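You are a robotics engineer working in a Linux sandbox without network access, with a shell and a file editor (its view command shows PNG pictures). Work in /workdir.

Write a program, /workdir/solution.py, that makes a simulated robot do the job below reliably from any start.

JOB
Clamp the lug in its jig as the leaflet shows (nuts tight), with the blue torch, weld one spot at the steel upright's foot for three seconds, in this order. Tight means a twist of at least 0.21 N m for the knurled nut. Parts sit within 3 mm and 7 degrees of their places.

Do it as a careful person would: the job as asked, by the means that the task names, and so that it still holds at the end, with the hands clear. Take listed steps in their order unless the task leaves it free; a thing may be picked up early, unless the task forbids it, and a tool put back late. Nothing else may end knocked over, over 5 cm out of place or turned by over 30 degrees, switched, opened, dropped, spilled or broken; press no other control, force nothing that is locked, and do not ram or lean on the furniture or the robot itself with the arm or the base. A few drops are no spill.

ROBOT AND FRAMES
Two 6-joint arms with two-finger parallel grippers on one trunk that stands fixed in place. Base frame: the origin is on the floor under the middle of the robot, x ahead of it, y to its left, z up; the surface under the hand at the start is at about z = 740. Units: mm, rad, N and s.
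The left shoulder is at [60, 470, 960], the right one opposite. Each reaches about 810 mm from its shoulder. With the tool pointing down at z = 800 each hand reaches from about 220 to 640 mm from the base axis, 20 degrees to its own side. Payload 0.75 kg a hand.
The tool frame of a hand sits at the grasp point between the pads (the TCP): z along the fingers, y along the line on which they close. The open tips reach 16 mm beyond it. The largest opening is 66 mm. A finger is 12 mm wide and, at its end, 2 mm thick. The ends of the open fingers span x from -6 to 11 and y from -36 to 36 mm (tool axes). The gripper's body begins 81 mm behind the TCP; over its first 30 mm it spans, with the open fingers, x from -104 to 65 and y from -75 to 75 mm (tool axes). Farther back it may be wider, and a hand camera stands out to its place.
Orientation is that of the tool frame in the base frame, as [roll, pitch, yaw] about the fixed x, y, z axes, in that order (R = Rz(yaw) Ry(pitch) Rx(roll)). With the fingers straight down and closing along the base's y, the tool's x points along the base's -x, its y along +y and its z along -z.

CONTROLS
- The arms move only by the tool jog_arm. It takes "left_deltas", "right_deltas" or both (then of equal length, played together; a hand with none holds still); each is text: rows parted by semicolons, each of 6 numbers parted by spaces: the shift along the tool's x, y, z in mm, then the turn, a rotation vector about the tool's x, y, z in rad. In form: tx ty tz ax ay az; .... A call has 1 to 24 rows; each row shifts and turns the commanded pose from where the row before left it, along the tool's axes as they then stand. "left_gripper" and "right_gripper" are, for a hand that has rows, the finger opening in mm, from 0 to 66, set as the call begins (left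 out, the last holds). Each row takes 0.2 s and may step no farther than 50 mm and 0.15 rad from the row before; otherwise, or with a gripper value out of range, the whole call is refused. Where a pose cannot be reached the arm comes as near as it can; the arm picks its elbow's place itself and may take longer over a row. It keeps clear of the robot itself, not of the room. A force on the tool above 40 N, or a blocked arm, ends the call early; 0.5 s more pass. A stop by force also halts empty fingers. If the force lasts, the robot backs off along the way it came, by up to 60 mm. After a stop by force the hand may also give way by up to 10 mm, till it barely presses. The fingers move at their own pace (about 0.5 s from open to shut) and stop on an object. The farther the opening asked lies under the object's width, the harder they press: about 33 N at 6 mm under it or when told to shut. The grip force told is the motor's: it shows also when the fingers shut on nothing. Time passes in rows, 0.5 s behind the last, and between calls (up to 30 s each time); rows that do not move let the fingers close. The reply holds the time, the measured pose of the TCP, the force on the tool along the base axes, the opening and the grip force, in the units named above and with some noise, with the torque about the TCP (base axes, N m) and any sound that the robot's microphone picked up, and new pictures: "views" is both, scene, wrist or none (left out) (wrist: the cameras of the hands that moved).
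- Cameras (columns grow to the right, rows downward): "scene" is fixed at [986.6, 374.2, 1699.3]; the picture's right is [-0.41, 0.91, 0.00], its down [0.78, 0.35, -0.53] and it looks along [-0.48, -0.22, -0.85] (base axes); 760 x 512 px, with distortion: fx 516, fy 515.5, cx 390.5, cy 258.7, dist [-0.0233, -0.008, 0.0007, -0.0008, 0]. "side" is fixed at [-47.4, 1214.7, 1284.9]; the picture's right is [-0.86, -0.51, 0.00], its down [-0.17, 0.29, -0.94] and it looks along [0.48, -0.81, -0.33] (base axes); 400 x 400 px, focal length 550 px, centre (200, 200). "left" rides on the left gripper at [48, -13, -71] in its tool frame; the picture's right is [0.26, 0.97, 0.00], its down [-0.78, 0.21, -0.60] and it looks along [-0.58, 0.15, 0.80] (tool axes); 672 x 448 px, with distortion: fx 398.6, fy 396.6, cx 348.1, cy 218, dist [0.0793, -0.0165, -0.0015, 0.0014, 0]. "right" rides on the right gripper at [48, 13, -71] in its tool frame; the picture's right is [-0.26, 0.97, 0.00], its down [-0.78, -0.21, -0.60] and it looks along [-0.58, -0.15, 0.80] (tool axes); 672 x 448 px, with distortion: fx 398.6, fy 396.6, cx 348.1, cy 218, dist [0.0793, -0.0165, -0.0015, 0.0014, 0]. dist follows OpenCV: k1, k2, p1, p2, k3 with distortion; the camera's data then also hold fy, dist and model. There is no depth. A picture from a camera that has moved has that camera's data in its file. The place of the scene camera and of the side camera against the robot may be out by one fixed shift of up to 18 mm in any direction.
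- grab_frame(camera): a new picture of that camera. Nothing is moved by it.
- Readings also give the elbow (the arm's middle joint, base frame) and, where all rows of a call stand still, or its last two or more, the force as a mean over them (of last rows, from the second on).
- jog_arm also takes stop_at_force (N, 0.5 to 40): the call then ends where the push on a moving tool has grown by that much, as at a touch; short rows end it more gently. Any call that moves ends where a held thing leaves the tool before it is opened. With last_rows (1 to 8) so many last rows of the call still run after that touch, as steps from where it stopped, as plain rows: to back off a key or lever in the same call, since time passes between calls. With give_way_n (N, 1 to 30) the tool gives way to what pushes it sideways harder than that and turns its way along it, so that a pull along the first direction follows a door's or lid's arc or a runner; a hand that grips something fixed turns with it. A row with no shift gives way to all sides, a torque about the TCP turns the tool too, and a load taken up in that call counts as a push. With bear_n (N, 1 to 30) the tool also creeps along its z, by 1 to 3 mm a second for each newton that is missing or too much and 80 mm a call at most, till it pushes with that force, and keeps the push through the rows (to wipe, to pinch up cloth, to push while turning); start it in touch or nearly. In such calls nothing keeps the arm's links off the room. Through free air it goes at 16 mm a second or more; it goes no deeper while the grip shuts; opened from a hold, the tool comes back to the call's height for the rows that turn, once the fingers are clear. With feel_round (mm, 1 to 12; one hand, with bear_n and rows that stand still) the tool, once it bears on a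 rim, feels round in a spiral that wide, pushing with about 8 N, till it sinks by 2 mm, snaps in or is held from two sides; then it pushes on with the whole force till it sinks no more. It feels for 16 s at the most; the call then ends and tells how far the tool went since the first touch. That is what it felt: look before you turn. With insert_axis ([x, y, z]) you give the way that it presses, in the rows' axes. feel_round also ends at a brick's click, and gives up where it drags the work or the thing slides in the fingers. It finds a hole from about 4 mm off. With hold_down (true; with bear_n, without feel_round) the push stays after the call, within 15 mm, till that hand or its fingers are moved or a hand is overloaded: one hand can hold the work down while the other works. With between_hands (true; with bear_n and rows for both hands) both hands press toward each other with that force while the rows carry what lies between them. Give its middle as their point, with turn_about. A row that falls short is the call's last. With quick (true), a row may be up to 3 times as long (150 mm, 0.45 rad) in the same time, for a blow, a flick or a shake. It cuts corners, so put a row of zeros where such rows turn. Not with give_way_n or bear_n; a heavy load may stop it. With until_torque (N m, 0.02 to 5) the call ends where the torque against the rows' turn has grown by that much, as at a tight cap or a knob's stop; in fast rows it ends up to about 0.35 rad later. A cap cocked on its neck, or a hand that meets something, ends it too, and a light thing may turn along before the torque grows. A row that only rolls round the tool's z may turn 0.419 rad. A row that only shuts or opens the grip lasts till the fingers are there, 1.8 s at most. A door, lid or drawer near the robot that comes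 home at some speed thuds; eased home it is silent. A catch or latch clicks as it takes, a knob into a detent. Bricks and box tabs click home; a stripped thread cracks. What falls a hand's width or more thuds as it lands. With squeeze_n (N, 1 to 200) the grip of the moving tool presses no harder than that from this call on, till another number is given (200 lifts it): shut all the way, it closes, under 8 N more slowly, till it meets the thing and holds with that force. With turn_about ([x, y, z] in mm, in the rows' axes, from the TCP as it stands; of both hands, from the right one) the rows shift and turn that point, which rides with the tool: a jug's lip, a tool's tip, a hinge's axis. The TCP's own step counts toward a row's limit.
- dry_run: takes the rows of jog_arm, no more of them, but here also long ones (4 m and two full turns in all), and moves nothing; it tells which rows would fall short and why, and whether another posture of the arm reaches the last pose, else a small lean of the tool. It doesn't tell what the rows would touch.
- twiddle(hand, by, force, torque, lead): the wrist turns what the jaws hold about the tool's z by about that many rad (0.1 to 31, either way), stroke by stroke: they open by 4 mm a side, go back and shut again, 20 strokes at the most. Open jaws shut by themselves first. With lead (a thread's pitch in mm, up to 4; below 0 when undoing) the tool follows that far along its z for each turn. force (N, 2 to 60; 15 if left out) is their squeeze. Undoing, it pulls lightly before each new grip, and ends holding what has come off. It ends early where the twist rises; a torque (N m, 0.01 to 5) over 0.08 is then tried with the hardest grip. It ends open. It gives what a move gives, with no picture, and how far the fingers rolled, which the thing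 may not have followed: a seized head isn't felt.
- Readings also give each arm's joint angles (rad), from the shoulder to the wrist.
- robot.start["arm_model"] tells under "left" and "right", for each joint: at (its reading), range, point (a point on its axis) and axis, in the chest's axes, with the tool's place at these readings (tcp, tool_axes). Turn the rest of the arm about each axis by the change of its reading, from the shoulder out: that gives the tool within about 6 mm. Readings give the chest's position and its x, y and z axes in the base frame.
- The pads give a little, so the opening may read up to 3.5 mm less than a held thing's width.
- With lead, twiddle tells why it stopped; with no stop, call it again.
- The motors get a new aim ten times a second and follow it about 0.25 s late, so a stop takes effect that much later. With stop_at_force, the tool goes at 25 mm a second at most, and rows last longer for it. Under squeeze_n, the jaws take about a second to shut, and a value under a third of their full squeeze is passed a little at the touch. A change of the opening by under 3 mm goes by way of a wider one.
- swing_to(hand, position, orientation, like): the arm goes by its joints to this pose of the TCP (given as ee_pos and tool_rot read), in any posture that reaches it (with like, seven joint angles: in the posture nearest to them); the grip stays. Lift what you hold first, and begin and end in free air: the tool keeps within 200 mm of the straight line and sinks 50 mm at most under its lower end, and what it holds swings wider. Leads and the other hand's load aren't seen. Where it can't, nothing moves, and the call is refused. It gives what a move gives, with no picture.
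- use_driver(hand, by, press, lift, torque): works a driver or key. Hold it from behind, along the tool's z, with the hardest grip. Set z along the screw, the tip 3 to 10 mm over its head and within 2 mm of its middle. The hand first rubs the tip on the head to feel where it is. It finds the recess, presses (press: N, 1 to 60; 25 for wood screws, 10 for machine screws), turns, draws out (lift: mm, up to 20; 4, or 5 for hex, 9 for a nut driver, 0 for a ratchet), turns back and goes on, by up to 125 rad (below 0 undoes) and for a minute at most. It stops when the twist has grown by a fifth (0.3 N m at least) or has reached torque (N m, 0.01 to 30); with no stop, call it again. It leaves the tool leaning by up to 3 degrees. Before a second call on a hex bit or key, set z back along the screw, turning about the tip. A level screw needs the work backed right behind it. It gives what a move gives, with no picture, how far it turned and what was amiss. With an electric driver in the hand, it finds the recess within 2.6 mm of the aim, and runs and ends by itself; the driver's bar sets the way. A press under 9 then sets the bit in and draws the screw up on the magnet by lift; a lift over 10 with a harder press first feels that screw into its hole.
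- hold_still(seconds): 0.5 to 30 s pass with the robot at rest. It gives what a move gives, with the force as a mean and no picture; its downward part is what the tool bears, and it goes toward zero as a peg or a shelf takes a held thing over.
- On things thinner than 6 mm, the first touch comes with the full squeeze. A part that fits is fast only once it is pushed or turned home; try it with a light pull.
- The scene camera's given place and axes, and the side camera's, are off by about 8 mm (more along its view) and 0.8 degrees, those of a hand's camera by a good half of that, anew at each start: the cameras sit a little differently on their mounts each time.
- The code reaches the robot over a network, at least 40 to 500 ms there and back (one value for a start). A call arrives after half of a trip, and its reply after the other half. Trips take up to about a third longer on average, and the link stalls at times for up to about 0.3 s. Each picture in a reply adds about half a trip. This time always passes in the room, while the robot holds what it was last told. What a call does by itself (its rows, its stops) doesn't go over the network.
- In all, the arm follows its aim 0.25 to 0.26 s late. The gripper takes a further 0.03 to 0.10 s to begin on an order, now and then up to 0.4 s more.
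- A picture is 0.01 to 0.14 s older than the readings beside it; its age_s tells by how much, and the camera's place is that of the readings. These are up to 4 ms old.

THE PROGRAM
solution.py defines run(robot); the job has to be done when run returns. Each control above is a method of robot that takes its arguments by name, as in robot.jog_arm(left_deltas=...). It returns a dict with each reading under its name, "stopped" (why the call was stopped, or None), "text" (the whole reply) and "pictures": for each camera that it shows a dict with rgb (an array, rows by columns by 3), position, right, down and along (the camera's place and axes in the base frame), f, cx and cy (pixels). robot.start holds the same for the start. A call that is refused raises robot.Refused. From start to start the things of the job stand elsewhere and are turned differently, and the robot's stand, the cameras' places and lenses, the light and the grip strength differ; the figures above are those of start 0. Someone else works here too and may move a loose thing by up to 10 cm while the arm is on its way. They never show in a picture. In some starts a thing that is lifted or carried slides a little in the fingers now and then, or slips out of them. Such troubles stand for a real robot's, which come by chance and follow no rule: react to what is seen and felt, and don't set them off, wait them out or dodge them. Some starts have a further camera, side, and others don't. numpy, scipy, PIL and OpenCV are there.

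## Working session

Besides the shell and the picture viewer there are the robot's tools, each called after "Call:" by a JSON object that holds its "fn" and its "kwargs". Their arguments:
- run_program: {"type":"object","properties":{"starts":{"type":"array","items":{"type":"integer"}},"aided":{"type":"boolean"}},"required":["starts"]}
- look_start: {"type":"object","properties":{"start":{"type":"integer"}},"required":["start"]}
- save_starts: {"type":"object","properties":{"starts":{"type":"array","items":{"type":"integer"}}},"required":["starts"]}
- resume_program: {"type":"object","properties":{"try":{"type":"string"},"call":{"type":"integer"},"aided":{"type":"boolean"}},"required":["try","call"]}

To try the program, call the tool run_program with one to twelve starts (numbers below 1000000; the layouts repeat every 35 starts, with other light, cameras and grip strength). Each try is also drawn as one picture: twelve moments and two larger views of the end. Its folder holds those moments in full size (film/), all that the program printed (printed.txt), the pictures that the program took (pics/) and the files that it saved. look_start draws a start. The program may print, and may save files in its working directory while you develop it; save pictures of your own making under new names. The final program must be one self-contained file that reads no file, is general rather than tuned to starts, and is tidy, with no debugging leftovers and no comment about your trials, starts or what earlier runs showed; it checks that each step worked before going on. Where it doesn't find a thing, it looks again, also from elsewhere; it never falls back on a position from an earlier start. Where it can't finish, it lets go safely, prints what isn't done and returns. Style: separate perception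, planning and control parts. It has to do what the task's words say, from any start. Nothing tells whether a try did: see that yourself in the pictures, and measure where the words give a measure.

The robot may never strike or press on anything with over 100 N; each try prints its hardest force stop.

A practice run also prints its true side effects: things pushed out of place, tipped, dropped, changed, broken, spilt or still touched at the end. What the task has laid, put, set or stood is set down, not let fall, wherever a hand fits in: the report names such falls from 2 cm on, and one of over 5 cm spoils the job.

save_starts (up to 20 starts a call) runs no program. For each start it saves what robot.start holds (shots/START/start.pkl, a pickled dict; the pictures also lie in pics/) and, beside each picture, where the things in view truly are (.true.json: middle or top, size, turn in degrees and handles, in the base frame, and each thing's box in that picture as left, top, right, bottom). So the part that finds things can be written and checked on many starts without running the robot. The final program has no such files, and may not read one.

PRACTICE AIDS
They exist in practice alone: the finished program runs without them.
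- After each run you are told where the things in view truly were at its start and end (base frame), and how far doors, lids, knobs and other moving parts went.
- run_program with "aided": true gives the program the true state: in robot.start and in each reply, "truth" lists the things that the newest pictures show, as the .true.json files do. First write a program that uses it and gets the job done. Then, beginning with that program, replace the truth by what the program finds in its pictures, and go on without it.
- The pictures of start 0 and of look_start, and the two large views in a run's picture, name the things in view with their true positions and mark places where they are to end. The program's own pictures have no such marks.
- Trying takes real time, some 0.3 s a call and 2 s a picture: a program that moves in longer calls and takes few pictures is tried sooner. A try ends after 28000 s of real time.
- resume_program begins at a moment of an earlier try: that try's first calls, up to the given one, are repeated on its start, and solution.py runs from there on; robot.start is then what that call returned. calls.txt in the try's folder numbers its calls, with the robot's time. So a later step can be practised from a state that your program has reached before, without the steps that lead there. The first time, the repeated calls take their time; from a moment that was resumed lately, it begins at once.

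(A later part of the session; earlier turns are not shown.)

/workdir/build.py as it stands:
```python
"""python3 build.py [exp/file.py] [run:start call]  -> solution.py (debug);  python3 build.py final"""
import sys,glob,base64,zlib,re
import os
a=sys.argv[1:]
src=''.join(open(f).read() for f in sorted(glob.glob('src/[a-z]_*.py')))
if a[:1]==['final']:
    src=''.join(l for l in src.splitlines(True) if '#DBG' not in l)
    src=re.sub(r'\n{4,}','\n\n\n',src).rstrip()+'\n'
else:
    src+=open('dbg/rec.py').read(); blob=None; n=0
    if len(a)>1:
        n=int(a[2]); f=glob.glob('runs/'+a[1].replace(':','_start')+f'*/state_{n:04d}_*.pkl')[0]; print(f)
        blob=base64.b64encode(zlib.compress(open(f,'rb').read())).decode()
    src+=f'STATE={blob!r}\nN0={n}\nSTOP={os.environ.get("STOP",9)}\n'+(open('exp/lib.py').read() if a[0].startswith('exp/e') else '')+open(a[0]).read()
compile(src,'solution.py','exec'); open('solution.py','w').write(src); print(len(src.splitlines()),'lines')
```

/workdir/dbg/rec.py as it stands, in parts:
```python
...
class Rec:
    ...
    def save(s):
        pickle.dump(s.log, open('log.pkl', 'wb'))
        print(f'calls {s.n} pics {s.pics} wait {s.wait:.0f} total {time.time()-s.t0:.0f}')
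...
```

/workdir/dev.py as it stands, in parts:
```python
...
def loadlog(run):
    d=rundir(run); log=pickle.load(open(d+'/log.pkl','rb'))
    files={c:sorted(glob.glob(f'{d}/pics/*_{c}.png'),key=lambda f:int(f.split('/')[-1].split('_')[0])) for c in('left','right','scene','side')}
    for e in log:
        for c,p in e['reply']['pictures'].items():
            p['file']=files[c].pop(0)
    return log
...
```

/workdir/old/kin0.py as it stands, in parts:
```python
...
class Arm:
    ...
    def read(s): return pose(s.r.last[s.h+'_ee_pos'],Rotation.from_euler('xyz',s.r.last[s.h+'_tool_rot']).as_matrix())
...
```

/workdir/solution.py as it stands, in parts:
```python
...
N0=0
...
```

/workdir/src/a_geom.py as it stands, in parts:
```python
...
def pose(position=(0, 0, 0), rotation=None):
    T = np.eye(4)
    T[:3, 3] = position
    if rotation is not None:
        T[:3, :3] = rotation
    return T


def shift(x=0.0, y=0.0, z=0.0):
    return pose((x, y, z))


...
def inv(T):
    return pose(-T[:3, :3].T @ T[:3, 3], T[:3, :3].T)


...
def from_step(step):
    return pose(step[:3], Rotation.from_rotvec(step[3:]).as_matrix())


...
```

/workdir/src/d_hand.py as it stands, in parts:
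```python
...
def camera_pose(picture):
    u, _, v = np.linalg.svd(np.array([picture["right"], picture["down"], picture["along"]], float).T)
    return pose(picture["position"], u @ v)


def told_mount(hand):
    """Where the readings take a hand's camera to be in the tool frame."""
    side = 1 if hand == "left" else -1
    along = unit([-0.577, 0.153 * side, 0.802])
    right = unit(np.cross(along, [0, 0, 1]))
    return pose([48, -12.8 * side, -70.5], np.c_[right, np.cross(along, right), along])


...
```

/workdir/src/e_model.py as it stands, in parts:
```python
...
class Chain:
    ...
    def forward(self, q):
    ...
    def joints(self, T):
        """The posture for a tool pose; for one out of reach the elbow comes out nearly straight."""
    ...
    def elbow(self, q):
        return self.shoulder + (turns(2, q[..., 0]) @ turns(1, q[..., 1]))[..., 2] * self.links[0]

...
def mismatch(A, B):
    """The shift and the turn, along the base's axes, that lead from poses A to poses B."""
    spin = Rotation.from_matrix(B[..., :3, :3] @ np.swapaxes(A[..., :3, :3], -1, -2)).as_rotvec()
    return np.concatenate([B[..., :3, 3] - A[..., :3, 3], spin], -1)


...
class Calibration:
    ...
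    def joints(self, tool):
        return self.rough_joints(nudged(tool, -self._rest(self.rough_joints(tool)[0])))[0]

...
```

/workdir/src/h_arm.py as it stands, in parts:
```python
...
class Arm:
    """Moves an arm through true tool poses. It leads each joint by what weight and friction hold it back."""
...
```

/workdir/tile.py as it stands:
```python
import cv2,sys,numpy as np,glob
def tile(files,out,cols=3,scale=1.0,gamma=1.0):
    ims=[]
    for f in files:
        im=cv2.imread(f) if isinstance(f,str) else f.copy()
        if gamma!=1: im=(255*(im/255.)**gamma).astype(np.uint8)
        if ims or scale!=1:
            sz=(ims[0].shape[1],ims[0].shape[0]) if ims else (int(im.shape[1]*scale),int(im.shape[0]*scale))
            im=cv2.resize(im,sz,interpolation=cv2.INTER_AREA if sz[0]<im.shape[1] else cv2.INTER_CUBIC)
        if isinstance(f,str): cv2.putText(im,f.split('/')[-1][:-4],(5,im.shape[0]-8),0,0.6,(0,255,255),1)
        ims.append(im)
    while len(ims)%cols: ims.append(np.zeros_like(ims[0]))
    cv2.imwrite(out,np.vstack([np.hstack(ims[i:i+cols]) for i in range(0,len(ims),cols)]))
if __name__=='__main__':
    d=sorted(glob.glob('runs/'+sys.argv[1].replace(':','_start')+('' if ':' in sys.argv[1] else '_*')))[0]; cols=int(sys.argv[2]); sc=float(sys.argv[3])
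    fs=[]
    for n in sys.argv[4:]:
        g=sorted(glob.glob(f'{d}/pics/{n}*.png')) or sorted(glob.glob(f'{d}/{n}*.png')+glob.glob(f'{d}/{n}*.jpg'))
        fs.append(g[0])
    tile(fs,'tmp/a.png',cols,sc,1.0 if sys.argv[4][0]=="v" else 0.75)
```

```bash
cd /workdir; cat dev.py | head -60; grep -rl swing_to exp old runs/*/calls.txt 2>/dev/null | head; cat > tmp/lag.py <<'E'
from al import *
def lagdata(run,h):
    L=loadlog(run); ch=CAL[h].chain
    def meas(r): return pose(r[h+'_ee_pos'],Rotation.from_euler('xyz',r[h+'_tool_rot']).as_matrix())
    q=ch.joints(meas(L[0]['reply'])); C=ch.forward(q+np.array([0,-0.004,-0.015,0,-0.002,0])); out=[]
    for e in L[1:]:
        r=e['reply']
        if e['name']=='swing_to' and e['args']['hand']==h: C=pose(e['args']['position'],Rotation.from_euler('xyz',e['args']['orientation']).as_matrix())
        elif e['name']=='jog_arm' and h+'_deltas' in e['args']:
            for row in e['args'][h+'_deltas'].split(';'): C=C@from_step(np.array(row.split(),float))
        else: continue
        q0=q; q=ch.joints(meas(r)); T=ch.forward(q)
        Jm=np.array([mismatch(T,ch.forward(q+d))/1e-5 for d in np.eye(6)*1e-5]); tau=Jm@np.r_[np.array(r[h+'_force'])/1000,r[h+'_moment']]
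        out.append(dict(n=e['n'],q=q,dq=q-q0,c=ch.joints(C),C=C,tau=tau,T=T))
        if r['stopped']: C=meas(r)
    return out
E
cat > tmp/x.py <<'E'
exec(open('tmp/lag.py').read())
np.set_printoptions(precision=1)
for d in lagdata('012:4','left')[:34]:
    print(d['n'],np.round(d['q'][[1,2,4]]*100).astype(int),'dq',np.round(d['dq'][[0,1,2,4]]*1000).astype(int),'lag',(d['c']-d['q'])*1000,'tau',d['tau'][[0,1,2,4]])
E
python3 - < tmp/x.py
```

```text
import json,pickle,glob,cv2,numpy as np
from scipy.spatial.transform import Rotation as Ro
np.set_printoptions(precision=2,suppress=True,linewidth=170)
class Cam:
    def __init__(s,d):
        s.p=np.array(d['position'],float); R=np.array([d['right'],d['down'],d['along']],float).T
        u,_,v=np.linalg.svd(R); s.R=u@v
        s.K=np.array([[d['f'],0,d['cx']],[0,d.get('fy',d['f']),d['cy']],[0,0,1.]]); s.D=np.array(d.get('dist',[0]*5),float)
        s.rgb=d.get('rgb')
    def proj(s,P):
        X=(np.atleast_2d(P)-s.p)@s.R
        return cv2.projectPoints(X.reshape(-1,1,3).astype(float),np.zeros(3),np.zeros(3),s.K,s.D)[0][:,0]
    def ray(s,uv):
        n=cv2.undistortPoints(np.array(uv,float).reshape(-1,1,2),s.K,s.D)[:,0]
        return np.c_[n,np.ones(len(n))]@s.R.T
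    def onz(s,uv,z):
        d=s.ray(uv); return s.p+d*((z-s.p[2])/d[:,2])[:,None]
def load(run,n):
    f=glob.glob(f'/workdir/runs/{run}_*/pics/{n}*.png')[0]
    c=Cam(json.load(open(f[:-4]+'.json'))); c.rgb=cv2.imread(f)[:,:,::-1].copy(); return c
import sys; sys.path.insert(0,'/workdir/old')
def rundir(run): return sorted(glob.glob('/workdir/runs/'+run.replace(':','_start')+('' if ':' in run else '_*')))[0]
def loadlog(run):
    d=rundir(run); log=pickle.load(open(d+'/log.pkl','rb'))
    files={c:sorted(glob.glob(f'{d}/pics/*_{c}.png'),key=lambda f:int(f.split('/')[-1].split('_')[0])) for c in('left','right','scene','side')}
    for e in log:
        for c,p in e['reply']['pictures'].items():
            p['file']=files[c].pop(0)
    return log
def load(run,n):
    f=sorted(glob.glob(f'{rundir(run)}/pics/{n}*.png'))[0]
    c=Cam(json.load(open(f[:-4]+'.json'))); c.rgb=cv2.imread(f)[:,:,::-1].copy(); return c
1 [-13 199 126] dq [ 729 -521  753 -264] lag [ 1.  -2.2 -4.7 -1.8 -7.3 -3.9] tau [-0.1 -0.  -1.2 -0.7]
17 [ 64 128  87] dq [-983  768 -716 -393] lag [ 4.   1.6 -8.8  1.2 -4.2 -4.4] tau [-0.1 -1.5 -1.  -0.1]
19 [ 72 123  70] dq [ 292   75  -53 -174] lag [  4.3   8.1 -16.3  -9.3   0.1   7.3] tau [ 0.2 -1.  -1.  -0.3]
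20 [ 81 130  58] dq [   2   94   78 -117] lag [  2.8   0.9 -10.8  -3.6  -7.3  -1.9] tau [-0.  -0.9 -0.6 -0. ]
22 [105  75 123] dq [ 143  237 -549  653] lag [  3.2   5.1 -19.7  -6.3   5.1   1.1] tau [ 0.5 -1.3 -0.9 -0.3]
24 [105  76 124] dq [-5  2  6  6] lag [ -2.8   2.2 -27.2  -5.6   6.4  -3.7] tau [0.  0.2 0.9 0.7]
26 [ 98  78 123] dq [-547  -70   22   -7] lag [  3.1  10.7 -31.9  -1.1   8.3   7.4] tau [-0.2 -0.8 -0.7 -0.3]
28 [ 83  76 168] dq [ 615 -152  -21  448] lag [  2.4 -24.7 -11.5  -8.8   3.7  -6.4] tau [ 1.  -0.1 -2.2 -2.1]
30 [ 56 188 105] dq [ 720 -265 1121 -628] lag [ -1.9   2.9  -1.4 -11.3  -9.1   8.1] tau [ 0.2 -0.9 -0.8  0.1]
32 [ 71 189  93] dq [ -78  149    9 -121] lag [ -7.9   6.8 -14.  -16.7  -4.2  12.6] tau [ 0.3 -0.6  0.5  0.4]
34 [ 75 189  91] dq [-23  36  -3 -19] lag [ -9.3   4.  -18.4  -8.8  -2.8   3.1] tau [-0.5 -0.3  1.1  0.8]
35 [ 78 188  88] dq [-41  38  -9 -30] lag [ -7.6   6.3 -22.4  -3.1  -0.1  -0.4] tau [-0.6 -0.2  1.4  0.9]
36 [ 80 187  88] dq [ -3  11 -10  -3] lag [ -9.7   3.  -17.3  -6.6   0.2  -0.7] tau [-0.6 -0.4  1.2  0.8]
37 [ 79 187  88] dq [-1 -6  0  5] lag [ -9.7 -18.6  -5.7  -7.5  -2.    3.7] tau [ 0.5  0.9 -0.9 -0.9]
38 [ 80 187  88] dq [-1  5  2 -5] lag [-8.6  3.6 -5.8 -7.1 -0.9 -4.4] tau [ 0.2 -0.6 -0.5  0.1]
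39 [ 80 187  88] dq [-1  1  0  0] lag [-8.1  2.9 -5.3 -7.1 -0.9 -2.8] tau [ 1.  -1.6 -1.2 -0.1]
40 [ 73 188  90] dq [  4 -66   9  21] lag [ -2.  -26.6  -3.8 -15.3   1.7  -2.5] tau [ 0.9  2.4 -0.7 -1.8]
41 [ 61 125 123] dq [-470 -117 -633  327] lag [ -5.2  -0.5 -32.3  -0.2  -3.7   3.9] tau [0.2 2.1 3.1 1.3]
42 [103  59 125] dq [-625  412 -663   27] lag [  2.4   2.5 -53.4  11.6   5.7  14.4] tau [0.7 2.3 2.4 1.5]
43 [123  64 104] dq [ -75  208   52 -211] lag [  0.7   0.3 -37.6   7.4   5.3   4.9] tau [0.1 1.  1.  0.5]
44 [131  63 100] dq [ 10  72 -10 -46] lag [  7.1   1.1 -51.9  11.9   1.3   1.6] tau [1.4 2.5 3.1 2.1]
49 [134  63  95] dq [  2  34   7 -43] lag [  4.9   2.5 -36.7  12.1   1.5  -1.5] tau [0.1 0.8 0.6 0.2]
52 [135  63  95] dq [-4 12 -8 -5] lag [  9.1  13.4 -43.7   1.4  -7.8  -2.2] tau [ 0.8 -2.5  1.   2.5]
55 [135  63  95] dq [-3  1  6 -1] lag [  9.4  17.9 -38.5  -0.1  -8.2  -0.3] tau [-1.6 -3.7 -0.9  0.9]
58 [135  64  94] dq [-2 -1  9 -4] lag [ -1.7  12.3 -49.3  -4.8   0.1   2.5] tau [ 0.1 -2.1  0.6  1.6]
61 [136  64  95] dq [-3  4 -3  6] lag [ -2.6  13.3 -50.8  -3.9   2.3   3.3] tau [ 1.9 -1.1  1.2  2. ]
64 [136  63  95] dq [-4  6 -5  7] lag [ -1.3  13.4 -51.7  -4.8   0.3  15.2] tau [ 2.2 -1.   1.7  2.5]
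65 [136  63  96] dq [ 0  2 -4  3] lag [ -1.9  14.  -53.2  -5.5   4.5  11.2] tau [ 0.7 -1.8  0.6  1.6]
68 [136  64  96] dq [-3 -3  6  6] lag [ -1.8 -33.1 -34.8   1.3   9.1  17.3] tau [-1.4  3.8  0.2 -2.2]
71 [137  62  97] dq [ -1  10 -14   8] lag [ -1.4  16.7 -43.9   8.7 -11.3  -6.7] tau [ 1.3 -1.5  1.3  2.1]
74 [138  62  97] dq [-2  4  0  1] lag [ -0.6   9.4 -44.2  -5.3  -5.5   6.7] tau [ 2.  -0.7  2.4  2.9]
77 [138  63  97] dq [-3  0 11 -4] lag [ -1.4  12.8 -50.3  -4.2   1.2   9. ] tau [ 2.  -0.4  1.5  2.2]
80 [138  64  97] dq [-4  4  3  3] lag [ -0.5  10.4 -46.2  -4.6  -5.2  13.2] tau [ 1.6 -1.4  0.9  2. ]
81 [138  63  97] dq [ 0  0 -2  1] lag [ -1.5  12.7 -50.3  -5.2   1.5  11. ] tau [ 1.3 -1.1  1.3  2. ]
```

```bash
cd /workdir; cat >> tmp/lag.py <<'E'
from scipy.optimize import least_squares
def fitE(D,h):
    ch=CAL[h].chain; q=np.array([d['q'] for d in D]); sg=np.sign([d['dq'] for d in D]); C=np.array([d['C'] for d in D]); big=np.abs([d['dq'] for d in D])>0.004
    T=ch.forward(q)
    def G(pt,upto):
        out=np.zeros((len(q),6))
        for j in range(upto):
            d=np.zeros(6); d[j]=1e-5; out[:,j]=(pt(q+d)-pt(q))/1e-5/1000
        return out
    g=np.array([G(lambda q:ch.elbow(q)[:,2],6),G(lambda q:(ch.forward(q)@shift(z=-200))[:,2,3],6),G(lambda q:ch.forward(q)[:,2,3],6)])
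    def lag(p): return (ch.joints(pose((400,0,900))@from_step(p[:6]*[1,1,1,.001,.001,.001])@pose((-400,0,-900))@C)-q)*1000
    def model(p):
        gg=np.tensordot([1,p[6],p[7]],g,1); return gg*p[8:14]+sg*(p[14:20]+p[20:26]*np.abs(gg))
    r=least_squares(lambda p:np.r_[((lag(p)-model(p))*big).ravel(),p*.02],np.r_[np.zeros(6),1,.5,np.ones(18)*3],loss='soft_l1')
    return r.x,lag(r.x),model(r.x)
E
cat > tmp/x.py <<'E'
exec(open('tmp/lag.py').read())
np.set_printoptions(precision=1)
for run,h,N in (('012:4','left',16),('012:4','right',99),('012:9','left',13),('012:9','right',99),('011:3','left',99),('011:3','right',99)):
    D=lagdata(run,h)[:N]; p,l,m=fitE(D,h); print(run,h,'E',p[:6],p[6:8],'sag',p[8:14],'fr',p[14:20],'frl',p[20:],'rms',(l-m).std(0))
    if run=='012:4' and h=='left':
        for d,a,b in zip(D,l,m): print(d['n'],np.round(d['q'][[1,2,4]]*100).astype(int),'dq',np.round(d['dq']*1000).astype(int),'lag',a,'res',a-b)
E
python3 - < tmp/x.py
```

```text
012:4 left E [-3.1  1.8  1.3  3.  -1.5 -2.8] [ 8.7 -3.1] sag [-0.   5.9  0.7 -9.4 -0.6  0. ] fr [ 2.5  1.1 20.9  4.8  1.4  2.1] frl [ -0.    2.3 -15.8 -14.6  -2.1   0. ] rms [1.5 7.7 5.5 3.4 2.8 4.6]
1 [-13 199 126] dq [ 729 -521  753    2 -264    4] lag [  5.8 -12.2  -5.    1.2   1.6   3. ] res [ 3.3 -0.   0.6 -3.6  2.9  0.9]
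17 [ 64 128  87] dq [-983  768 -716  219 -393  164] lag [ 0.1 -9.3  4.2  5.3 -4.  -7.1] res [ 2.6 -1.1  4.5  1.  -2.9 -9.2]
19 [ 72 123  70] dq [  292    75   -53  -904  -174 -1479] lag [ 2.3 -3.8 -2.4 -6.5 -1.   8. ] res [-0.2  4.4 -0.2 -2.8  0.  10.1]
20 [ 81 130  58] dq [   2   94   78 -159 -117  202] lag [  1.3 -11.    4.2  -2.2  -9.2   0.6] res [-1.3 -2.8  1.7  1.5 -8.  -1.5]
22 [105  75 123] dq [ 143  237 -549   93  653  244] lag [  2.  -10.5   3.   -4.5   0.7   6.7] res [-0.5  0.3  0.8 -0.  -0.6  4.7]
24 [105  76 124] dq [-5  2  6 -7  6 11] lag [ -4.1 -13.4  -4.4  -3.8   2.    2. ] res [-1.5 -2.6  0.2 -1.   0.7 -0.1]
26 [ 98  78 123] dq [-547  -70   22 1162   -7  415] lag [-1.2 -3.5 -9.1  2.9  3.   2.8] res [ 1.4 24.1 -4.3 -0.8  4.3  0.7]
28 [ 83  76 168] dq [ 615 -152  -21 -705  448  -72] lag [  0.8 -37.8   4.   -5.2   1.9  -4.5] res [ -1.7 -10.   -1.7  -1.4   0.6  -2.4]
30 [ 56 188 105] dq [ 720 -265 1121 -674 -628  432] lag [ 3.2 -7.7  2.7 -2.4 -4.1  6. ] res [ 0.7 11.5  0.2  0.9 -3.5  3.9]
32 [ 71 189  93] dq [ -78  149    9 -141 -121  141] lag [-2.7 -4.2 -7.5 -7.2 -1.4 10.6] res [ -0.1   2.6 -14.2  -3.6  -1.    8.6]
34 [ 75 189  91] dq [-23  36  -3 -40 -19  23] lag [ -4.1  -7.  -11.4   0.6  -0.6   1.4] res [-1.6 -0.2 -2.6  4.3 -0.1 -0.7]
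35 [ 78 188  88] dq [-41  38  -9 -54 -30  27] lag [ -2.5  -4.7 -14.7   6.1   1.5  -1.6] res [ 0.1  2.1 -4.9  9.8  1.9 -3.7]
36 [ 80 187  88] dq [ -3  11 -10   0  -3  -7] lag [-4.6 -8.  -9.5  2.4  1.8 -1.8] res [-2.1 -1.2  0.3  2.5  2.2  0.2]
37 [ 79 187  88] dq [-1 -6  0  1  5  7] lag [ -4.7 -29.6   2.    1.7  -0.2   2.4] res [ -2.2 -10.5  -6.6   1.8  -1.1   0.3]
38 [ 80 187  88] dq [-1  5  2 -1 -5 -1] lag [-3.5 -7.3  2.1  2.1  0.6 -5.6] res [-0.9 -0.5 -6.6  5.8  1.  -3.5]
39 [ 80 187  88] dq [-1  1  0  0  0 -2] lag [-2.9 -8.1  2.6  2.1  0.6 -4. ] res [-0.4 -1.3 12.4  2.1  1.  -1.9]
012:4 right E [-0.8 -2.6  2.1  1.  -0.8  1.6] [ 1.4 12.3] sag [-0.   2.3  3.2  2.4 -6.   0. ] fr [  3.5 -13.  -34.6   3.5   2.3   4.6] frl [ 0.   3.6 10.  -0.9 -5.4 -0. ] rms [3.6 8.1 5.3 2.2 2.5 5.5]
012:9 left E [-0.1  2.5  1.1  2.5 -1.4  0.2] [57.6  2.3] sag [-0.   0.6  0.4  7.  26.7 -0. ] fr [  4.2  10.2 -52.4   8.6   4.3   1.7] frl [ -0.    0.1   3.6 -42.8 -11.4  -0. ] rms [ 3.  13.7  9.1  2.6  2.9  4.2]
012:9 right E [ 0.8 -0.6  7.   7.7 -6.  -0.8] [47.5  2.9] sag [-0.   0.7  1.1 34.7 -4.8  0. ] fr [  3.2   1.8 128.9   2.2  -1.5   2.9] frl [ 0.   0.3 -8.3 -6.3 25.5  0. ] rms [2.7 9.1 5.2 1.4 3.6 5.6]
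011:3 left E [-2.7  2.1  1.1  1.5  0.9 -1.8] [ 4.4 18.8] sag [-0.   1.4  1.1 -1.8 -0.3 -0. ] fr [-0.4 10.8 37.4 -3.3 -3.3  2.9] frl [-0.   0.1 -5.1  6.9  1.8 -0. ] rms [3.  3.2 5.6 2.8 5.5 6.2]
011:3 right E [-1.2 -1.5  1.2 -1.6 -0.6  6.4] [22.   7.5] sag [ 0.   0.7  1.8 -5.2 12.7  0. ] fr [  1.   -9.3 -32.8   4.8   5.9   6.7] frl [  0.    1.6   4.5   0.7 -17.6   0. ] rms [ 2.2 12.6  6.7  4.   4.9  3.7]
```

```bash
cd /workdir; cat > tmp/x.py <<'E'
from al import *
np.set_printoptions(precision=4)
L=loadlog('012:4')
for e in L[47:62]:
    r=e['reply']
    if 'right_ee_pos' in r: print(e['n'],e['name'],r['right_ee_pos'],r['right_tool_rot'],r['right_joint angles'],r['right_elbow'],r['right_force'])
    else: print(e['n'],list(r))
    if 'right' in r['pictures']: print('   cam',CAL['right'].chain.joints(camera_pose(r['pictures']['right'])@inv(told_mount('right'))))
for e in L[30:41]:
    r=e['reply']
    if 'left_ee_pos' in r: print(e['n'],r['time'],r['left_joint angles'],CAL['left'].chain.joints(pose(r['left_ee_pos'],Rotation.from_euler('xyz',r['left_tool_rot']).as_matrix())))
    if 'left' in r['pictures']: print('   cam',CAL['left'].chain.joints(camera_pose(r['pictures']['left'])@inv(told_mount('left'))))
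print(L[36]['reply']['text'])
E
python3 - < tmp/x.py
```

```text
47 ['stopped', 'text', 'taken', 'truth', 'pictures']
48 ['stopped', 'text', 'taken', 'truth', 'pictures']
   cam [ 0.4084  1.135   0.8261  0.8454  1.2158 -1.758 ]
49 jog_arm [528.5, -113.8, 832.6] [3.123, 0.783, -1.309] [0.41, 0.941, 0.0, 1.023, 0.843, 1.215, -1.758] [313.9, -359.2, 1088.9] [0.9, 0.7, 2.3]
50 ['stopped', 'text', 'taken', 'truth', 'pictures']
51 ['stopped', 'text', 'taken', 'truth', 'pictures']
   cam [ 0.4087  1.1364  0.8274  0.8455  1.2151 -1.7585]
52 jog_arm [527.9, -114.0, 831.4] [3.119, 0.782, -1.311] [0.41, 0.941, 0.0, 1.025, 0.843, 1.215, -1.758] [315.1, -359.1, 1088.0] [0.0, -0.6, 1.8]
53 ['stopped', 'text', 'taken', 'truth', 'pictures']
54 ['stopped', 'text', 'taken', 'truth', 'pictures']
   cam [ 0.409   1.1373  0.8293  0.846   1.2143 -1.7603]
55 jog_arm [527.5, -114.5, 828.8] [3.119, 0.78, -1.314] [0.41, 0.942, 0.0, 1.031, 0.843, 1.208, -1.761] [315.1, -359.1, 1088.0] [4.1, 2.1, 0.9]
56 ['stopped', 'text', 'taken', 'truth', 'pictures']
57 ['stopped', 'text', 'taken', 'truth', 'pictures']
   cam [ 0.4091  1.1386  0.8352  0.8456  1.208  -1.7617]
58 jog_arm [526.7, -114.5, 827.8] [3.115, 0.78, -1.314] [0.41, 0.942, 0.0, 1.033, 0.843, 1.206, -1.761] [315.1, -359.1, 1088.0] [2.1, 1.0, 1.0]
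59 ['stopped', 'text', 'taken', 'truth', 'pictures']
60 ['stopped', 'text', 'taken', 'truth', 'pictures']
   cam [ 0.4088  1.1382  0.8389  0.8462  1.2075 -1.7635]
61 jog_arm [526.0, -114.7, 827.1] [3.114, 0.78, -1.316] [0.412, 0.942, 0.0, 1.035, 0.843, 1.206, -1.761] [315.1, -359.1, 1088.0] [1.2, 0.6, -0.1]
30 73.6 [-0.243, 0.367, 0.0, 2.08, 0.977, 1.052, 0.799] [ 0.2411  0.5621  1.8832 -0.9746  1.0511 -0.8017]
   cam [ 0.2419  0.5699  1.8915 -0.9826  1.0423 -0.7857]
32 76.2 [-0.162, 0.515, 0.0, 2.087, 1.115, 0.93, 0.66] [ 0.163   0.7107  1.8925 -1.1156  0.9297 -0.6609]
   cam [ 0.1632  0.7216  1.8962 -1.1243  0.9215 -0.6445]
34 78.6 [-0.141, 0.552, 0.0, 2.086, 1.157, 0.911, 0.635] [ 0.1403  0.7463  1.8897 -1.1561  0.9105 -0.6383]
35 80.8 [-0.099, 0.59, 0.0, 2.075, 1.21, 0.881, 0.611] [ 0.0996  0.7847  1.8807 -1.21    0.8804 -0.6114]
36 82.3 [-0.098, 0.6, 0.0, 2.066, 1.211, 0.88, 0.616] [ 0.0966  0.7958  1.8704 -1.2099  0.8779 -0.6185]
37 83.5 [-0.096, 0.595, 0.0, 2.065, 1.208, 0.885, 0.611] [ 0.0957  0.7901  1.8705 -1.2093  0.8831 -0.6118]
38 84.9 [-0.094, 0.6, 0.0, 2.068, 1.211, 0.88, 0.609] [ 0.0942  0.7953  1.8723 -1.2104  0.8778 -0.6126]
39 86.1 [-0.094, 0.6, 0.0, 2.068, 1.213, 0.878, 0.611] [ 0.0936  0.7961  1.8718 -1.2104  0.8778 -0.6141]
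40 88.8 [-0.098, 0.534, 0.0, 2.079, 1.157, 0.899, 0.682] [ 0.098   0.7301  1.8812 -1.1543  0.8985 -0.6863]
time: 82.3
left_ee_pos: [438.2, 362.2, 769.0]
left_tool_rot: [-3.124, -0.806, -1.428]
left_force: [-4.3, -0.4, 3.2]
left_moment: [0.06, -0.08, 0.03]
left_finger_gap: 66.1
left_finger_force: 0.2
left_joint angles: [-0.098, 0.6, 0.0, 2.066, 1.211, 0.88, 0.616]
left_elbow: [278.0, 491.2, 1174.0]
right_ee_pos: [309.1, -470.8, 975.9]
right_tool_rot: [3.127, -0.004, 1.627]
right_force: [0.5, -0.1, -0.5]
right_moment: [0.0, 0.03, 0.02]
right_finger_gap: 66.1
right_finger_force: 0.1
right_joint angles: [-0.007, -0.33, 0.0, 2.196, 0.005, 1.262, 1.506]
right_elbow: [19.1, -470.0, 1262.9]
left joints allow a turn about the tool's z of: [3.665, -2.443]
chest position: [0.2, 0.1, 959.8]
chest axes: [[1.0, 0.0, 0.0], [0.0, 1.0, 0.0], [0.0, 0.0, 1.0]]
```

```bash
cd /workdir; cat > tmp/x.py <<'E'
from al import *
L=loadlog('012:4')
for e in L[14:]:
    r=e['reply']
    if 'right_ee_pos' in r and (e['n']<24 or e['n']>40 and e['n']<110 or e['n']>135): print(e['n'],r['time'],'R' if 'right_deltas' in e['args'] else ' ',r['right_ee_pos'],r['right_joint angles'],r['right_force'],r['right_moment'])
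E
python3 - < tmp/x.py
```

```text
14 31.6 R [472.9, -253.6, 990.7] [0.291, 0.36, 0.0, 1.381, 0.463, 1.415, 1.515] [1.9, 0.6, -2.1] [0.05, -0.01, -0.13]
16 36.6 R [310.8, -469.5, 976.8] [-0.002, -0.325, 0.0, 2.189, 0.007, 1.264, 1.504] [4.2, 0.0, 0.8] [0.01, 0.03, 0.01]
17 40.9   [310.3, -469.8, 976.4] [-0.003, -0.325, 0.0, 2.19, 0.005, 1.262, 1.504] [2.9, 0.1, 1.1] [0.03, 0.07, 0.01]
19 47.8   [309.9, -469.9, 976.1] [-0.003, -0.326, 0.0, 2.192, 0.005, 1.262, 1.504] [3.0, 0.8, 0.7] [0.04, -0.03, -0.04]
20 49.4   [309.8, -470.0, 976.0] [-0.003, -0.326, 0.0, 2.192, 0.005, 1.262, 1.504] [2.2, 0.1, 0.7] [0.01, 0.04, 0.02]
22 53.9   [309.6, -470.1, 975.9] [-0.005, -0.326, 0.0, 2.194, 0.005, 1.262, 1.504] [2.4, 0.0, 0.4] [0.04, 0.01, 0.02]
41 94.4   [309.1, -470.9, 976.0] [-0.007, -0.33, 0.0, 2.196, 0.005, 1.262, 1.506] [-0.1, -0.1, 0.4] [0.02, 0.01, 0.0]
42 100.0   [309.0, -470.9, 976.0] [-0.007, -0.33, 0.0, 2.196, 0.005, 1.262, 1.506] [0.4, 0.3, 0.6] [-0.03, 0.0, -0.01]
43 102.4   [309.0, -470.9, 976.1] [-0.007, -0.33, 0.0, 2.196, 0.005, 1.262, 1.506] [0.2, 0.7, 0.0] [-0.01, 0.0, -0.02]
44 104.2   [309.0, -471.0, 976.1] [-0.007, -0.33, 0.0, 2.196, 0.005, 1.262, 1.506] [0.2, 0.7, -0.8] [-0.01, 0.0, 0.02]
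45 110.0 R [513.5, -215.6, 990.6] [0.305, 0.511, 0.0, 1.173, 0.571, 1.415, -0.717] [-7.9, -2.6, -2.7] [-0.02, -0.01, -0.1]
46 113.5 R [528.9, -114.0, 834.4] [0.41, 0.937, 0.0, 1.021, 0.843, 1.215, -1.756] [0.9, 1.3, 2.7] [-0.08, 0.06, 0.01]
49 117.2   [528.5, -113.8, 832.6] [0.41, 0.941, 0.0, 1.023, 0.843, 1.215, -1.758] [0.9, 0.7, 2.3] [-0.07, 0.1, -0.01]
52 121.9   [527.9, -114.0, 831.4] [0.41, 0.941, 0.0, 1.025, 0.843, 1.215, -1.758] [0.0, -0.6, 1.8] [-0.08, 0.09, 0.03]
55 126.5   [527.5, -114.5, 828.8] [0.41, 0.942, 0.0, 1.031, 0.843, 1.208, -1.761] [4.1, 2.1, 0.9] [-0.01, 0.15, 0.01]
58 132.8   [526.7, -114.5, 827.8] [0.41, 0.942, 0.0, 1.033, 0.843, 1.206, -1.761] [2.1, 1.0, 1.0] [-0.03, 0.09, -0.02]
61 139.9   [526.0, -114.7, 827.1] [0.412, 0.942, 0.0, 1.035, 0.843, 1.206, -1.761] [1.2, 0.6, -0.1] [-0.01, 0.06, -0.05]
64 147.4   [525.7, -114.7, 826.7] [0.412, 0.942, 0.0, 1.037, 0.843, 1.206, -1.763] [1.1, -0.5, 0.2] [-0.01, 0.04, -0.03]
65 148.4   [525.7, -114.7, 826.6] [0.412, 0.942, 0.0, 1.037, 0.843, 1.206, -1.763] [0.6, -0.7, -0.9] [0.0, 0.03, -0.04]
68 152.0   [525.6, -114.5, 826.6] [0.412, 0.942, 0.0, 1.037, 0.843, 1.206, -1.763] [1.1, 0.8, 0.0] [-0.02, 0.07, -0.05]
71 156.6   [525.5, -114.5, 826.4] [0.412, 0.942, 0.0, 1.038, 0.843, 1.206, -1.763] [0.4, 0.6, 0.4] [-0.03, 0.06, -0.03]
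74 163.1   [525.4, -114.5, 826.2] [0.412, 0.942, 0.0, 1.038, 0.843, 1.206, -1.763] [0.8, -0.1, -0.2] [0.0, 0.05, -0.05]
77 170.2   [525.3, -114.5, 826.1] [0.412, 0.942, 0.0, 1.038, 0.843, 1.206, -1.763] [-0.2, 0.3, 0.6] [-0.01, 0.05, -0.03]
80 177.5   [525.5, -114.7, 825.9] [0.412, 0.942, 0.0, 1.038, 0.843, 1.206, -1.765] [-0.2, 0.2, 0.5] [0.02, 0.0, -0.03]
81 178.6   [525.4, -114.6, 825.9] [0.412, 0.942, 0.0, 1.038, 0.843, 1.206, -1.765] [0.0, 0.5, 0.4] [-0.02, 0.03, 0.01]
84 182.1   [525.4, -114.6, 825.9] [0.412, 0.942, 0.0, 1.038, 0.843, 1.206, -1.765] [-0.7, -0.7, 0.7] [0.0, 0.05, -0.03]
87 186.8   [525.4, -114.6, 825.8] [0.412, 0.942, 0.0, 1.038, 0.843, 1.206, -1.765] [-1.0, 0.8, -0.1] [0.03, -0.01, -0.02]
90 193.5   [525.4, -114.6, 825.8] [0.412, 0.942, 0.0, 1.038, 0.843, 1.206, -1.765] [0.1, -0.1, 0.0] [-0.01, 0.05, -0.02]
93 200.9   [525.3, -114.6, 825.8] [0.412, 0.942, 0.0, 1.038, 0.843, 1.206, -1.765] [-0.5, 0.6, 1.2] [0.0, 0.0, 0.03]
94 201.9   [525.3, -114.6, 825.7] [0.412, 0.942, 0.0, 1.038, 0.843, 1.206, -1.765] [-0.4, -0.1, 0.0] [0.03, 0.03, -0.04]
97 209.4   [525.3, -114.6, 825.7] [0.412, 0.944, 0.0, 1.038, 0.843, 1.206, -1.765] [0.5, -0.9, 1.0] [0.0, -0.03, 0.0]
98 211.2   [525.3, -114.6, 825.7] [0.412, 0.944, 0.0, 1.038, 0.843, 1.206, -1.765] [0.4, -0.1, -0.3] [0.0, -0.02, -0.01]
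101 215.6   [525.3, -114.6, 825.7] [0.412, 0.944, 0.0, 1.038, 0.843, 1.206, -1.765] [0.0, -1.0, 0.3] [-0.03, 0.0, 0.01]
104 220.2   [525.3, -114.5, 825.7] [0.412, 0.944, 0.0, 1.038, 0.843, 1.206, -1.765] [-0.4, 0.1, -0.7] [0.01, -0.01, -0.02]
107 224.8   [525.3, -114.5, 825.7] [0.412, 0.944, 0.0, 1.038, 0.843, 1.206, -1.765] [-0.4, -0.5, 0.2] [0.0, 0.0, 0.02]
137 269.5   [525.3, -114.5, 825.6] [0.412, 0.944, 0.0, 1.038, 0.843, 1.206, -1.766] [0.0, 0.8, 0.5] [0.0, 0.0, 0.0]
140 276.8   [525.2, -114.5, 825.6] [0.412, 0.944, 0.0, 1.038, 0.843, 1.206, -1.766] [0.2, -0.5, -0.2] [-0.01, 0.01, -0.03]
141 281.7 R [311.9, -471.6, 975.0] [-0.009, -0.316, 0.0, 2.189, 0.003, 1.26, -1.772] [3.6, 0.4, 1.2] [0.01, 0.02, -0.06]
```

```bash
cd /workdir; cat > exp/t1.py <<'E'
def run(robot):
    r=Rec(robot,N0)
    try:
        a=Arm(r,'left'); ch=a.chain
        q=np.array([-0.95,1.2,0.63,0.85,1.05,-2.3]); T=ch.forward(q); print(T)
        rep=r.swing_to(hand='left',position=list(T[:3,3]+[0,0,30]),orientation=list(Rotation.from_matrix(T[:3,:3]).as_euler('xyz')))
        print(rep['text'][:300])
        def go(*ds):
            rows=';'.join(' '.join('%.4f'%v for v in np.r_[T[:3,:3].T@np.array(d,float),0,0,0]) for d in ds); r.jog_arm(left_deltas=rows)
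        Z=(0,0,0)
        go(*[Z]*5); go(*[Z]*5)
        go(*[(0,0,-3)]*5,Z,Z,Z); go(*[Z]*5); go(*[Z]*20)
        for i in range(14): go((0,0,-.5),Z,Z,Z)
        for i in range(12): go((.5,0,0),Z,Z,Z)
        for i in range(12): go((0,.5,0),Z,Z,Z)
        for i in range(10): go((0,0,2.5),Z,Z,Z)
    except Exception: traceback.print_exc(file=sys.stdout)
    finally: r.save(); print('\n'*1500+' '*600)
E
python3 - <<'E'
exec(open('tmp/lag.py').read())
print(lagdata('012:4','left')[21]['q'])
E
python3 build.py exp/t1.py
```

```text
[-1.06  1.34  0.63  0.91  0.95  1.66]
1782 lines
```

```bash
cd /workdir; sed -i 's/\[-0.95,1.2,0.63,0.85,1.05,-2.3\]/[-1.06,1.22,0.63,0.91,1.0,1.66]/' exp/t1.py; python3 build.py exp/t1.py
```

```text
1782 lines
```

Call:
{"fn": "run_program", "kwargs": {"starts": [4], "aided": true}}

```text
start 4: the program ran to its end; ended at 95 s after 54 calls; force stops 0; side effects: none; picture: runs/013_start4/film.png
truly, at the start (base frame, mm): slotted plate middle [442.0, 354.0, 764.0], turned -78.0 degrees; steel upright middle [523.0, 433.0, 785.0], turned 12.0 degrees; gusset middle [536.0, 374.0, 771.0], turned -78.0 degrees; strap clamp middle [565.0, 139.0, 746.0], turned -129.0 degrees; gusset middle [549.0, 316.0, 771.0], turned -78.0 degrees; strap clamp middle [651.0, 71.0, 746.0], turned -133.0 degrees; knurled nut middle [346.0, -262.0, 749.0], turned -117.0 degrees; knurled nut middle [421.0, -440.0, 749.0], turned 150.0 degrees; blue torch middle [515.0, -310.0, 796.0], turned -90.0 degrees; blue torch trigger middle [515.0, -310.0, 835.0], slid to -0.0 (shut 0.0, open 5.0); slotted board middle [491.0, 365.0, 750.0], turned -78.0 degrees
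truly, at the end (base frame, mm): slotted plate middle [442.0, 354.0, 764.0], turned -78.0 degrees; steel upright middle [523.0, 433.0, 785.0], turned 12.0 degrees; gusset middle [536.0, 374.0, 771.0], turned -78.0 degrees; strap clamp middle [565.0, 139.0, 746.0], turned -129.0 degrees; gusset middle [549.0, 316.0, 771.0], turned -78.0 degrees; strap clamp middle [651.0, 71.0, 746.0], turned -133.0 degrees; knurled nut middle [346.0, -262.0, 749.0], turned -117.0 degrees; knurled nut middle [421.0, -440.0, 749.0], turned 150.0 degrees; blue torch middle [515.0, -310.0, 796.0], turned -90.0 degrees; blue torch trigger middle [515.0, -310.0, 835.0], slid to -0.0 (shut 0.0, open 5.0); slotted board middle [491.0, 365.0, 750.0], turned -78.0 degrees; leaflet middle [858.0, 175.0, 873.0], turned -83.0 degrees
truly, parts that move: blue torch trigger slides from 0 (shut) to 5 (open) mm: -0 at the start, -0 to -0 on the way, -0 at the end
]
 [  0.76   0.02  -0.65 853.53]
 [  0.     0.     0.     1.  ]]
time: 3.0
left_ee_pos: [492.2, -26.9, 869.0]
left_tool_rot: [3.138, -0.848, 0.026]
left_force: [-5.8, 9.7, 0.5]
left_moment: [-0.02, 0.07, 0.15]
left_finger_gap: 66.1
left_finger_force: 0.0
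left_joint angles: [1.058, 0.99, 0.0, 0.829, -0.874, 1.038, -1.705]
left_elbow: [199.0, 223.0, 1075.0]
right_e
calls 54 pics 4 wait 54 total 54
```

```bash
cd /workdir; cat > tmp/x.py <<'E'
exec(open('tmp/lag.py').read())
np.set_printoptions(precision=1)
f=lambda v,p=0:' '.join('%*.*f'%(4+p,p,x) for x in v)
for d in lagdata('013:4','left'):
    print('%2d'%d['n'],'err',f((d['T']-d['C'])[:3,3],1),'| dq',f(d['dq']*1000),'| lag',f((d['c']-d['q'])*1000),'| tau',f(d['tau'][:5],1))
E
python3 - < tmp/x.py
```

```text
 1 err  -1.7   6.0 -14.5 | dq -332  793 -608  873 -489 2429 | lag   -3   -8  -23    7   -1   11 | tau   1.5   0.7   2.2  -0.4   2.1
 2 err  -1.2   5.1 -14.5 | dq    0    2   -2    1   -4    6 | lag   -4  -10  -21    6    3    5 | tau   1.0   0.1   1.7  -0.3   1.9
 3 err  -1.2   4.8 -14.4 | dq   -1    3   -6   -1    4    1 | lag   -3  -12  -15    7   -1    4 | tau   0.9   0.5   1.7  -0.3   1.7
 4 err  -0.6   3.1  -8.0 | dq    0   12    8   14  -23  -22 | lag   -3   -5  -11    8    2   -3 | tau  -0.1  -1.3  -1.0   0.3  -0.3
 5 err  -0.9   3.1  -8.7 | dq   -0   -0    3    1   -2   -1 | lag   -3   -5  -14    7    4   -2 | tau  -0.3  -0.9  -0.7   0.2  -0.3
 6 err  -1.2   3.6 -10.5 | dq   -0    3    0    1    2   -2 | lag   -2   -7  -14    6    2   -0 | tau   0.6  -0.7   0.3   0.1   0.8
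 7 err  -1.3   3.6 -10.3 | dq    0   -0    1   -1   -1    1 | lag   -2   -6  -15    8    2   -3 | tau   0.6  -0.1   0.2   0.0   0.3
 8 err  -1.5   3.8  -9.8 | dq   -0   -1    3    1   -1   -1 | lag   -2   -4  -17    7    2   -2 | tau   0.2  -1.1  -0.4   0.2   0.2
 9 err  -1.5   3.8  -9.7 | dq   -0    1    0    2   -0   -3 | lag   -2   -4  -17    6    2    0 | tau   0.1  -0.8  -0.3   0.2   0.2
10 err  -1.3   3.5  -9.7 | dq   -0    4   -5   -1    2    1 | lag   -2   -7  -11    7   -1   -2 | tau   0.5  -1.4  -0.6   0.3   0.2
11 err  -1.3   3.5  -9.6 | dq    0   -1    3    1   -3   -1 | lag   -2   -6  -14    7    2   -2 | tau   0.5  -1.2  -0.5   0.3   0.3
12 err  -1.6   3.8 -11.2 | dq   -0    4   -1   -1    2    1 | lag   -2   -9  -13    8   -0   -4 | tau   0.3  -0.5   0.4  -0.0   0.8
13 err  -1.6   3.6 -10.9 | dq    0   -0    1    0   -2    1 | lag   -2   -8  -13    8    1   -5 | tau   0.2  -0.6   0.2   0.0   0.5
14 err  -1.6   3.6 -10.7 | dq    0    0    0    0   -0   -1 | lag   -2   -7  -13    9    1   -6 | tau   0.7  -0.6   0.1   0.1   0.6
15 err  -1.9   3.5 -11.0 | dq   -1    2   -1    1    1   -1 | lag   -1   -9  -12    9   -1   -5 | tau   0.8  -0.8   0.2   0.2   0.8
16 err  -1.9   3.4 -10.8 | dq    0   -0    1    0   -2   -1 | lag   -1   -8  -13    9    0   -5 | tau   0.7  -0.7   0.2   0.1   0.7
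17 err  -1.8   3.2 -10.4 | dq    0    0    1    1   -2   -5 | lag   -2   -7  -13    8    2   -1 | tau   0.2  -1.4  -0.6   0.2   0.2
18 err  -1.7   3.4 -10.4 | dq    0    1   -1    0    1    1 | lag   -2   -8  -12    8   -0   -3 | tau   0.0  -1.1  -0.5   0.2   0.1
19 err  -1.7   3.3 -10.2 | dq    0   -0    2    1   -3   -2 | lag   -2   -7  -13    8    2   -2 | tau   0.2  -1.3  -0.7   0.3   0.0
20 err  -1.6   3.3  -9.9 | dq    0    1   -1   -0    1    2 | lag   -2   -7  -12    9    1   -4 | tau  -0.1  -1.2  -0.7   0.2   0.0
21 err  -2.2   3.1 -10.3 | dq   -0    1   -1    0    0   -0 | lag   -1   -7  -13    8    1   -2 | tau   0.7  -1.1  -0.2   0.2   0.5
22 err  -2.7   3.1 -10.8 | dq    0   -1    3    1   -3   -1 | lag   -0   -5  -19    6    4    0 | tau  -0.5  -0.7   0.0  -0.0   0.3
23 err  -3.3   3.3 -12.6 | dq   -0    4   -2    0    2   -0 | lag    1   -8  -20    5    3    2 | tau   0.8  -0.1   1.1  -0.2   1.3
24 err  -3.7   3.2 -12.7 | dq    0    1   -1   -0    0    1 | lag    1   -7  -21    5    3    4 | tau   0.9   0.1   1.2  -0.1   1.3
25 err  -4.0   3.6 -13.9 | dq    0    2    1    1   -1   -1 | lag    2   -7  -24    3    4    7 | tau   1.2   1.1   2.2  -0.5   1.9
26 err  -4.4   3.5 -13.8 | dq    0    1   -1   -0    1    1 | lag    2   -7  -26    2    3    8 | tau   1.0   0.2   1.8  -0.3   1.8
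27 err  -4.7   3.5 -13.7 | dq    0    1   -2   -1    1    1 | lag    3   -6  -26    2    2    9 | tau   1.0  -0.1   1.5  -0.2   1.7
28 err  -5.1   3.4 -13.7 | dq    0   -1    2    0   -3   -1 | lag    3   -4  -31    1    5   11 | tau   0.9   0.1   1.4  -0.2   1.6
29 err  -5.4   3.4 -13.9 | dq    0    2   -3   -0    2    2 | lag    4   -4  -30    1    4   11 | tau   1.0  -0.1   1.7  -0.2   1.9
30 err  -5.7   3.3 -13.8 | dq    0    1   -2   -1    1    1 | lag    5   -4  -31    1    3   12 | tau   1.6   0.2   1.7  -0.2   1.9
31 err  -6.0   3.2 -14.1 | dq    0    1   -2   -0    0    1 | lag    5   -4  -32    0    4   13 | tau   0.9   1.2   2.2  -0.5   1.8
32 err  -5.4   2.4 -14.4 | dq    1    5   -9   -2   -0    5 | lag    5   -8  -25    2    4   10 | tau   1.6   0.2   1.8  -0.2   2.0
33 err  -5.2   1.8 -14.3 | dq    0    1   -2   -1    1    1 | lag    5  -11  -18    4    2    7 | tau   1.1   0.1   1.4  -0.2   1.6
34 err  -5.1   1.4 -14.4 | dq    0   -0    0    0   -0   -0 | lag    5  -13  -14    5    0    5 | tau   0.2  -1.0  -0.4   0.1   0.2
35 err  -5.0   1.0 -14.6 | dq    0    0    0    0   -1   -0 | lag    5  -16  -10    5   -1    3 | tau   0.1  -0.4  -0.1   0.0   0.2
36 err  -4.7   1.2 -16.1 | dq    2   -2    7    0   -7   -0 | lag    4  -17  -12    6    4    2 | tau  -0.8  -0.7  -1.3   0.2  -1.0
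37 err  -4.7   0.9 -16.4 | dq   -0    1   -2    0    2    0 | lag    4  -20   -6    7   -0   -0 | tau  -1.6  -0.5  -1.1   0.0  -1.1
38 err  -5.1   1.5 -19.2 | dq    1   -2   12    3   -7   -3 | lag    4  -21  -13    6    5    1 | tau  -0.5  -0.8  -1.2   0.2  -0.8
39 err  -5.1   1.2 -19.3 | dq   -0    1   -2   -0    3    0 | lag    5  -25   -7    7    1   -1 | tau   0.2  -0.4  -0.9   0.3  -0.6
40 err  -5.2   1.4 -20.9 | dq    0    1    3    1   -1   -1 | lag    5  -28   -6    7    0   -2 | tau  -1.5  -0.7  -1.7   0.2  -1.6
41 err  -5.1   1.1 -21.0 | dq    0   -0    1    0   -1   -1 | lag    5  -30   -2    8   -1   -3 | tau  -1.1   0.0  -1.1   0.0  -1.3
42 err  -5.2   2.0 -23.6 | dq    1   -2   11    3   -6   -3 | lag    4  -30   -9    6    4   -2 | tau  -0.8   0.2  -1.3   0.1  -1.6
43 err  -5.1   1.7 -23.6 | dq    0    1   -2   -0    2    0 | lag    4  -33   -3    7   -0   -4 | tau  -1.3  -0.5  -1.7   0.2  -1.6
44 err  -5.0   1.4 -23.5 | dq    0   -1    1    0   -1   -0 | lag    5  -35    0    8   -1   -6 | tau  -1.1   0.2  -1.2   0.1  -1.5
45 err  -5.7   2.6 -28.1 | dq    0   -1    6   -1   -0   -0 | lag    4  -38   -8    7    2   -1 | tau  -1.3   1.6  -0.3  -0.2  -1.4
46 err  -5.6   2.9 -29.2 | dq    0   -5    6    3   -2   -3 | lag    4  -37  -15    2    7    7 | tau  -1.9   0.7  -1.3   0.0  -2.0
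47 err  -5.6   3.1 -29.8 | dq    0   -3   -0   -2    3    1 | lag    4  -37  -16    1    8   11 | tau  -1.8   0.9  -0.9  -0.1  -1.7
48 err  -5.5   3.3 -29.8 | dq    0   -5    1   -2    2    4 | lag    4  -36  -18    0    9   12 | tau  -0.5   1.6  -0.5  -0.1  -1.4
49 err  -5.4   3.5 -29.9 | dq    0   -4    1   -2    2    4 | lag    3  -35  -21   -0   10   13 | tau  -1.1   1.1  -0.8  -0.1  -1.6
50 err  -5.9   4.6 -32.6 | dq    0   -0   -2   -6    7    9 | lag    3  -38  -21    3    6    9 | tau  -0.3   1.9   0.5  -0.3  -0.6
51 err  -5.8   4.4 -31.4 | dq    0   -7    1   -2    1    5 | lag    3  -35  -24    2    8    9 | tau  -0.6   1.5   0.5  -0.3  -0.4
52 err  -5.9   4.8 -33.3 | dq    0   -1    0   -1    2    3 | lag    3  -37  -27    1    9   11 | tau  -0.3   2.1   0.6  -0.3  -0.6
53 err  -6.0   5.1 -33.1 | dq    0   -4   -3   -5    6    7 | lag    3  -36  -26    4    6    8 | tau  -0.1   1.6   0.6  -0.3  -0.3
54 err  -5.7   5.1 -33.5 | dq    1   -3   -1   -2    1    4 | lag    2  -36  -28    3    8    9 | tau  -0.3   1.1   0.3  -0.2  -0.4
```

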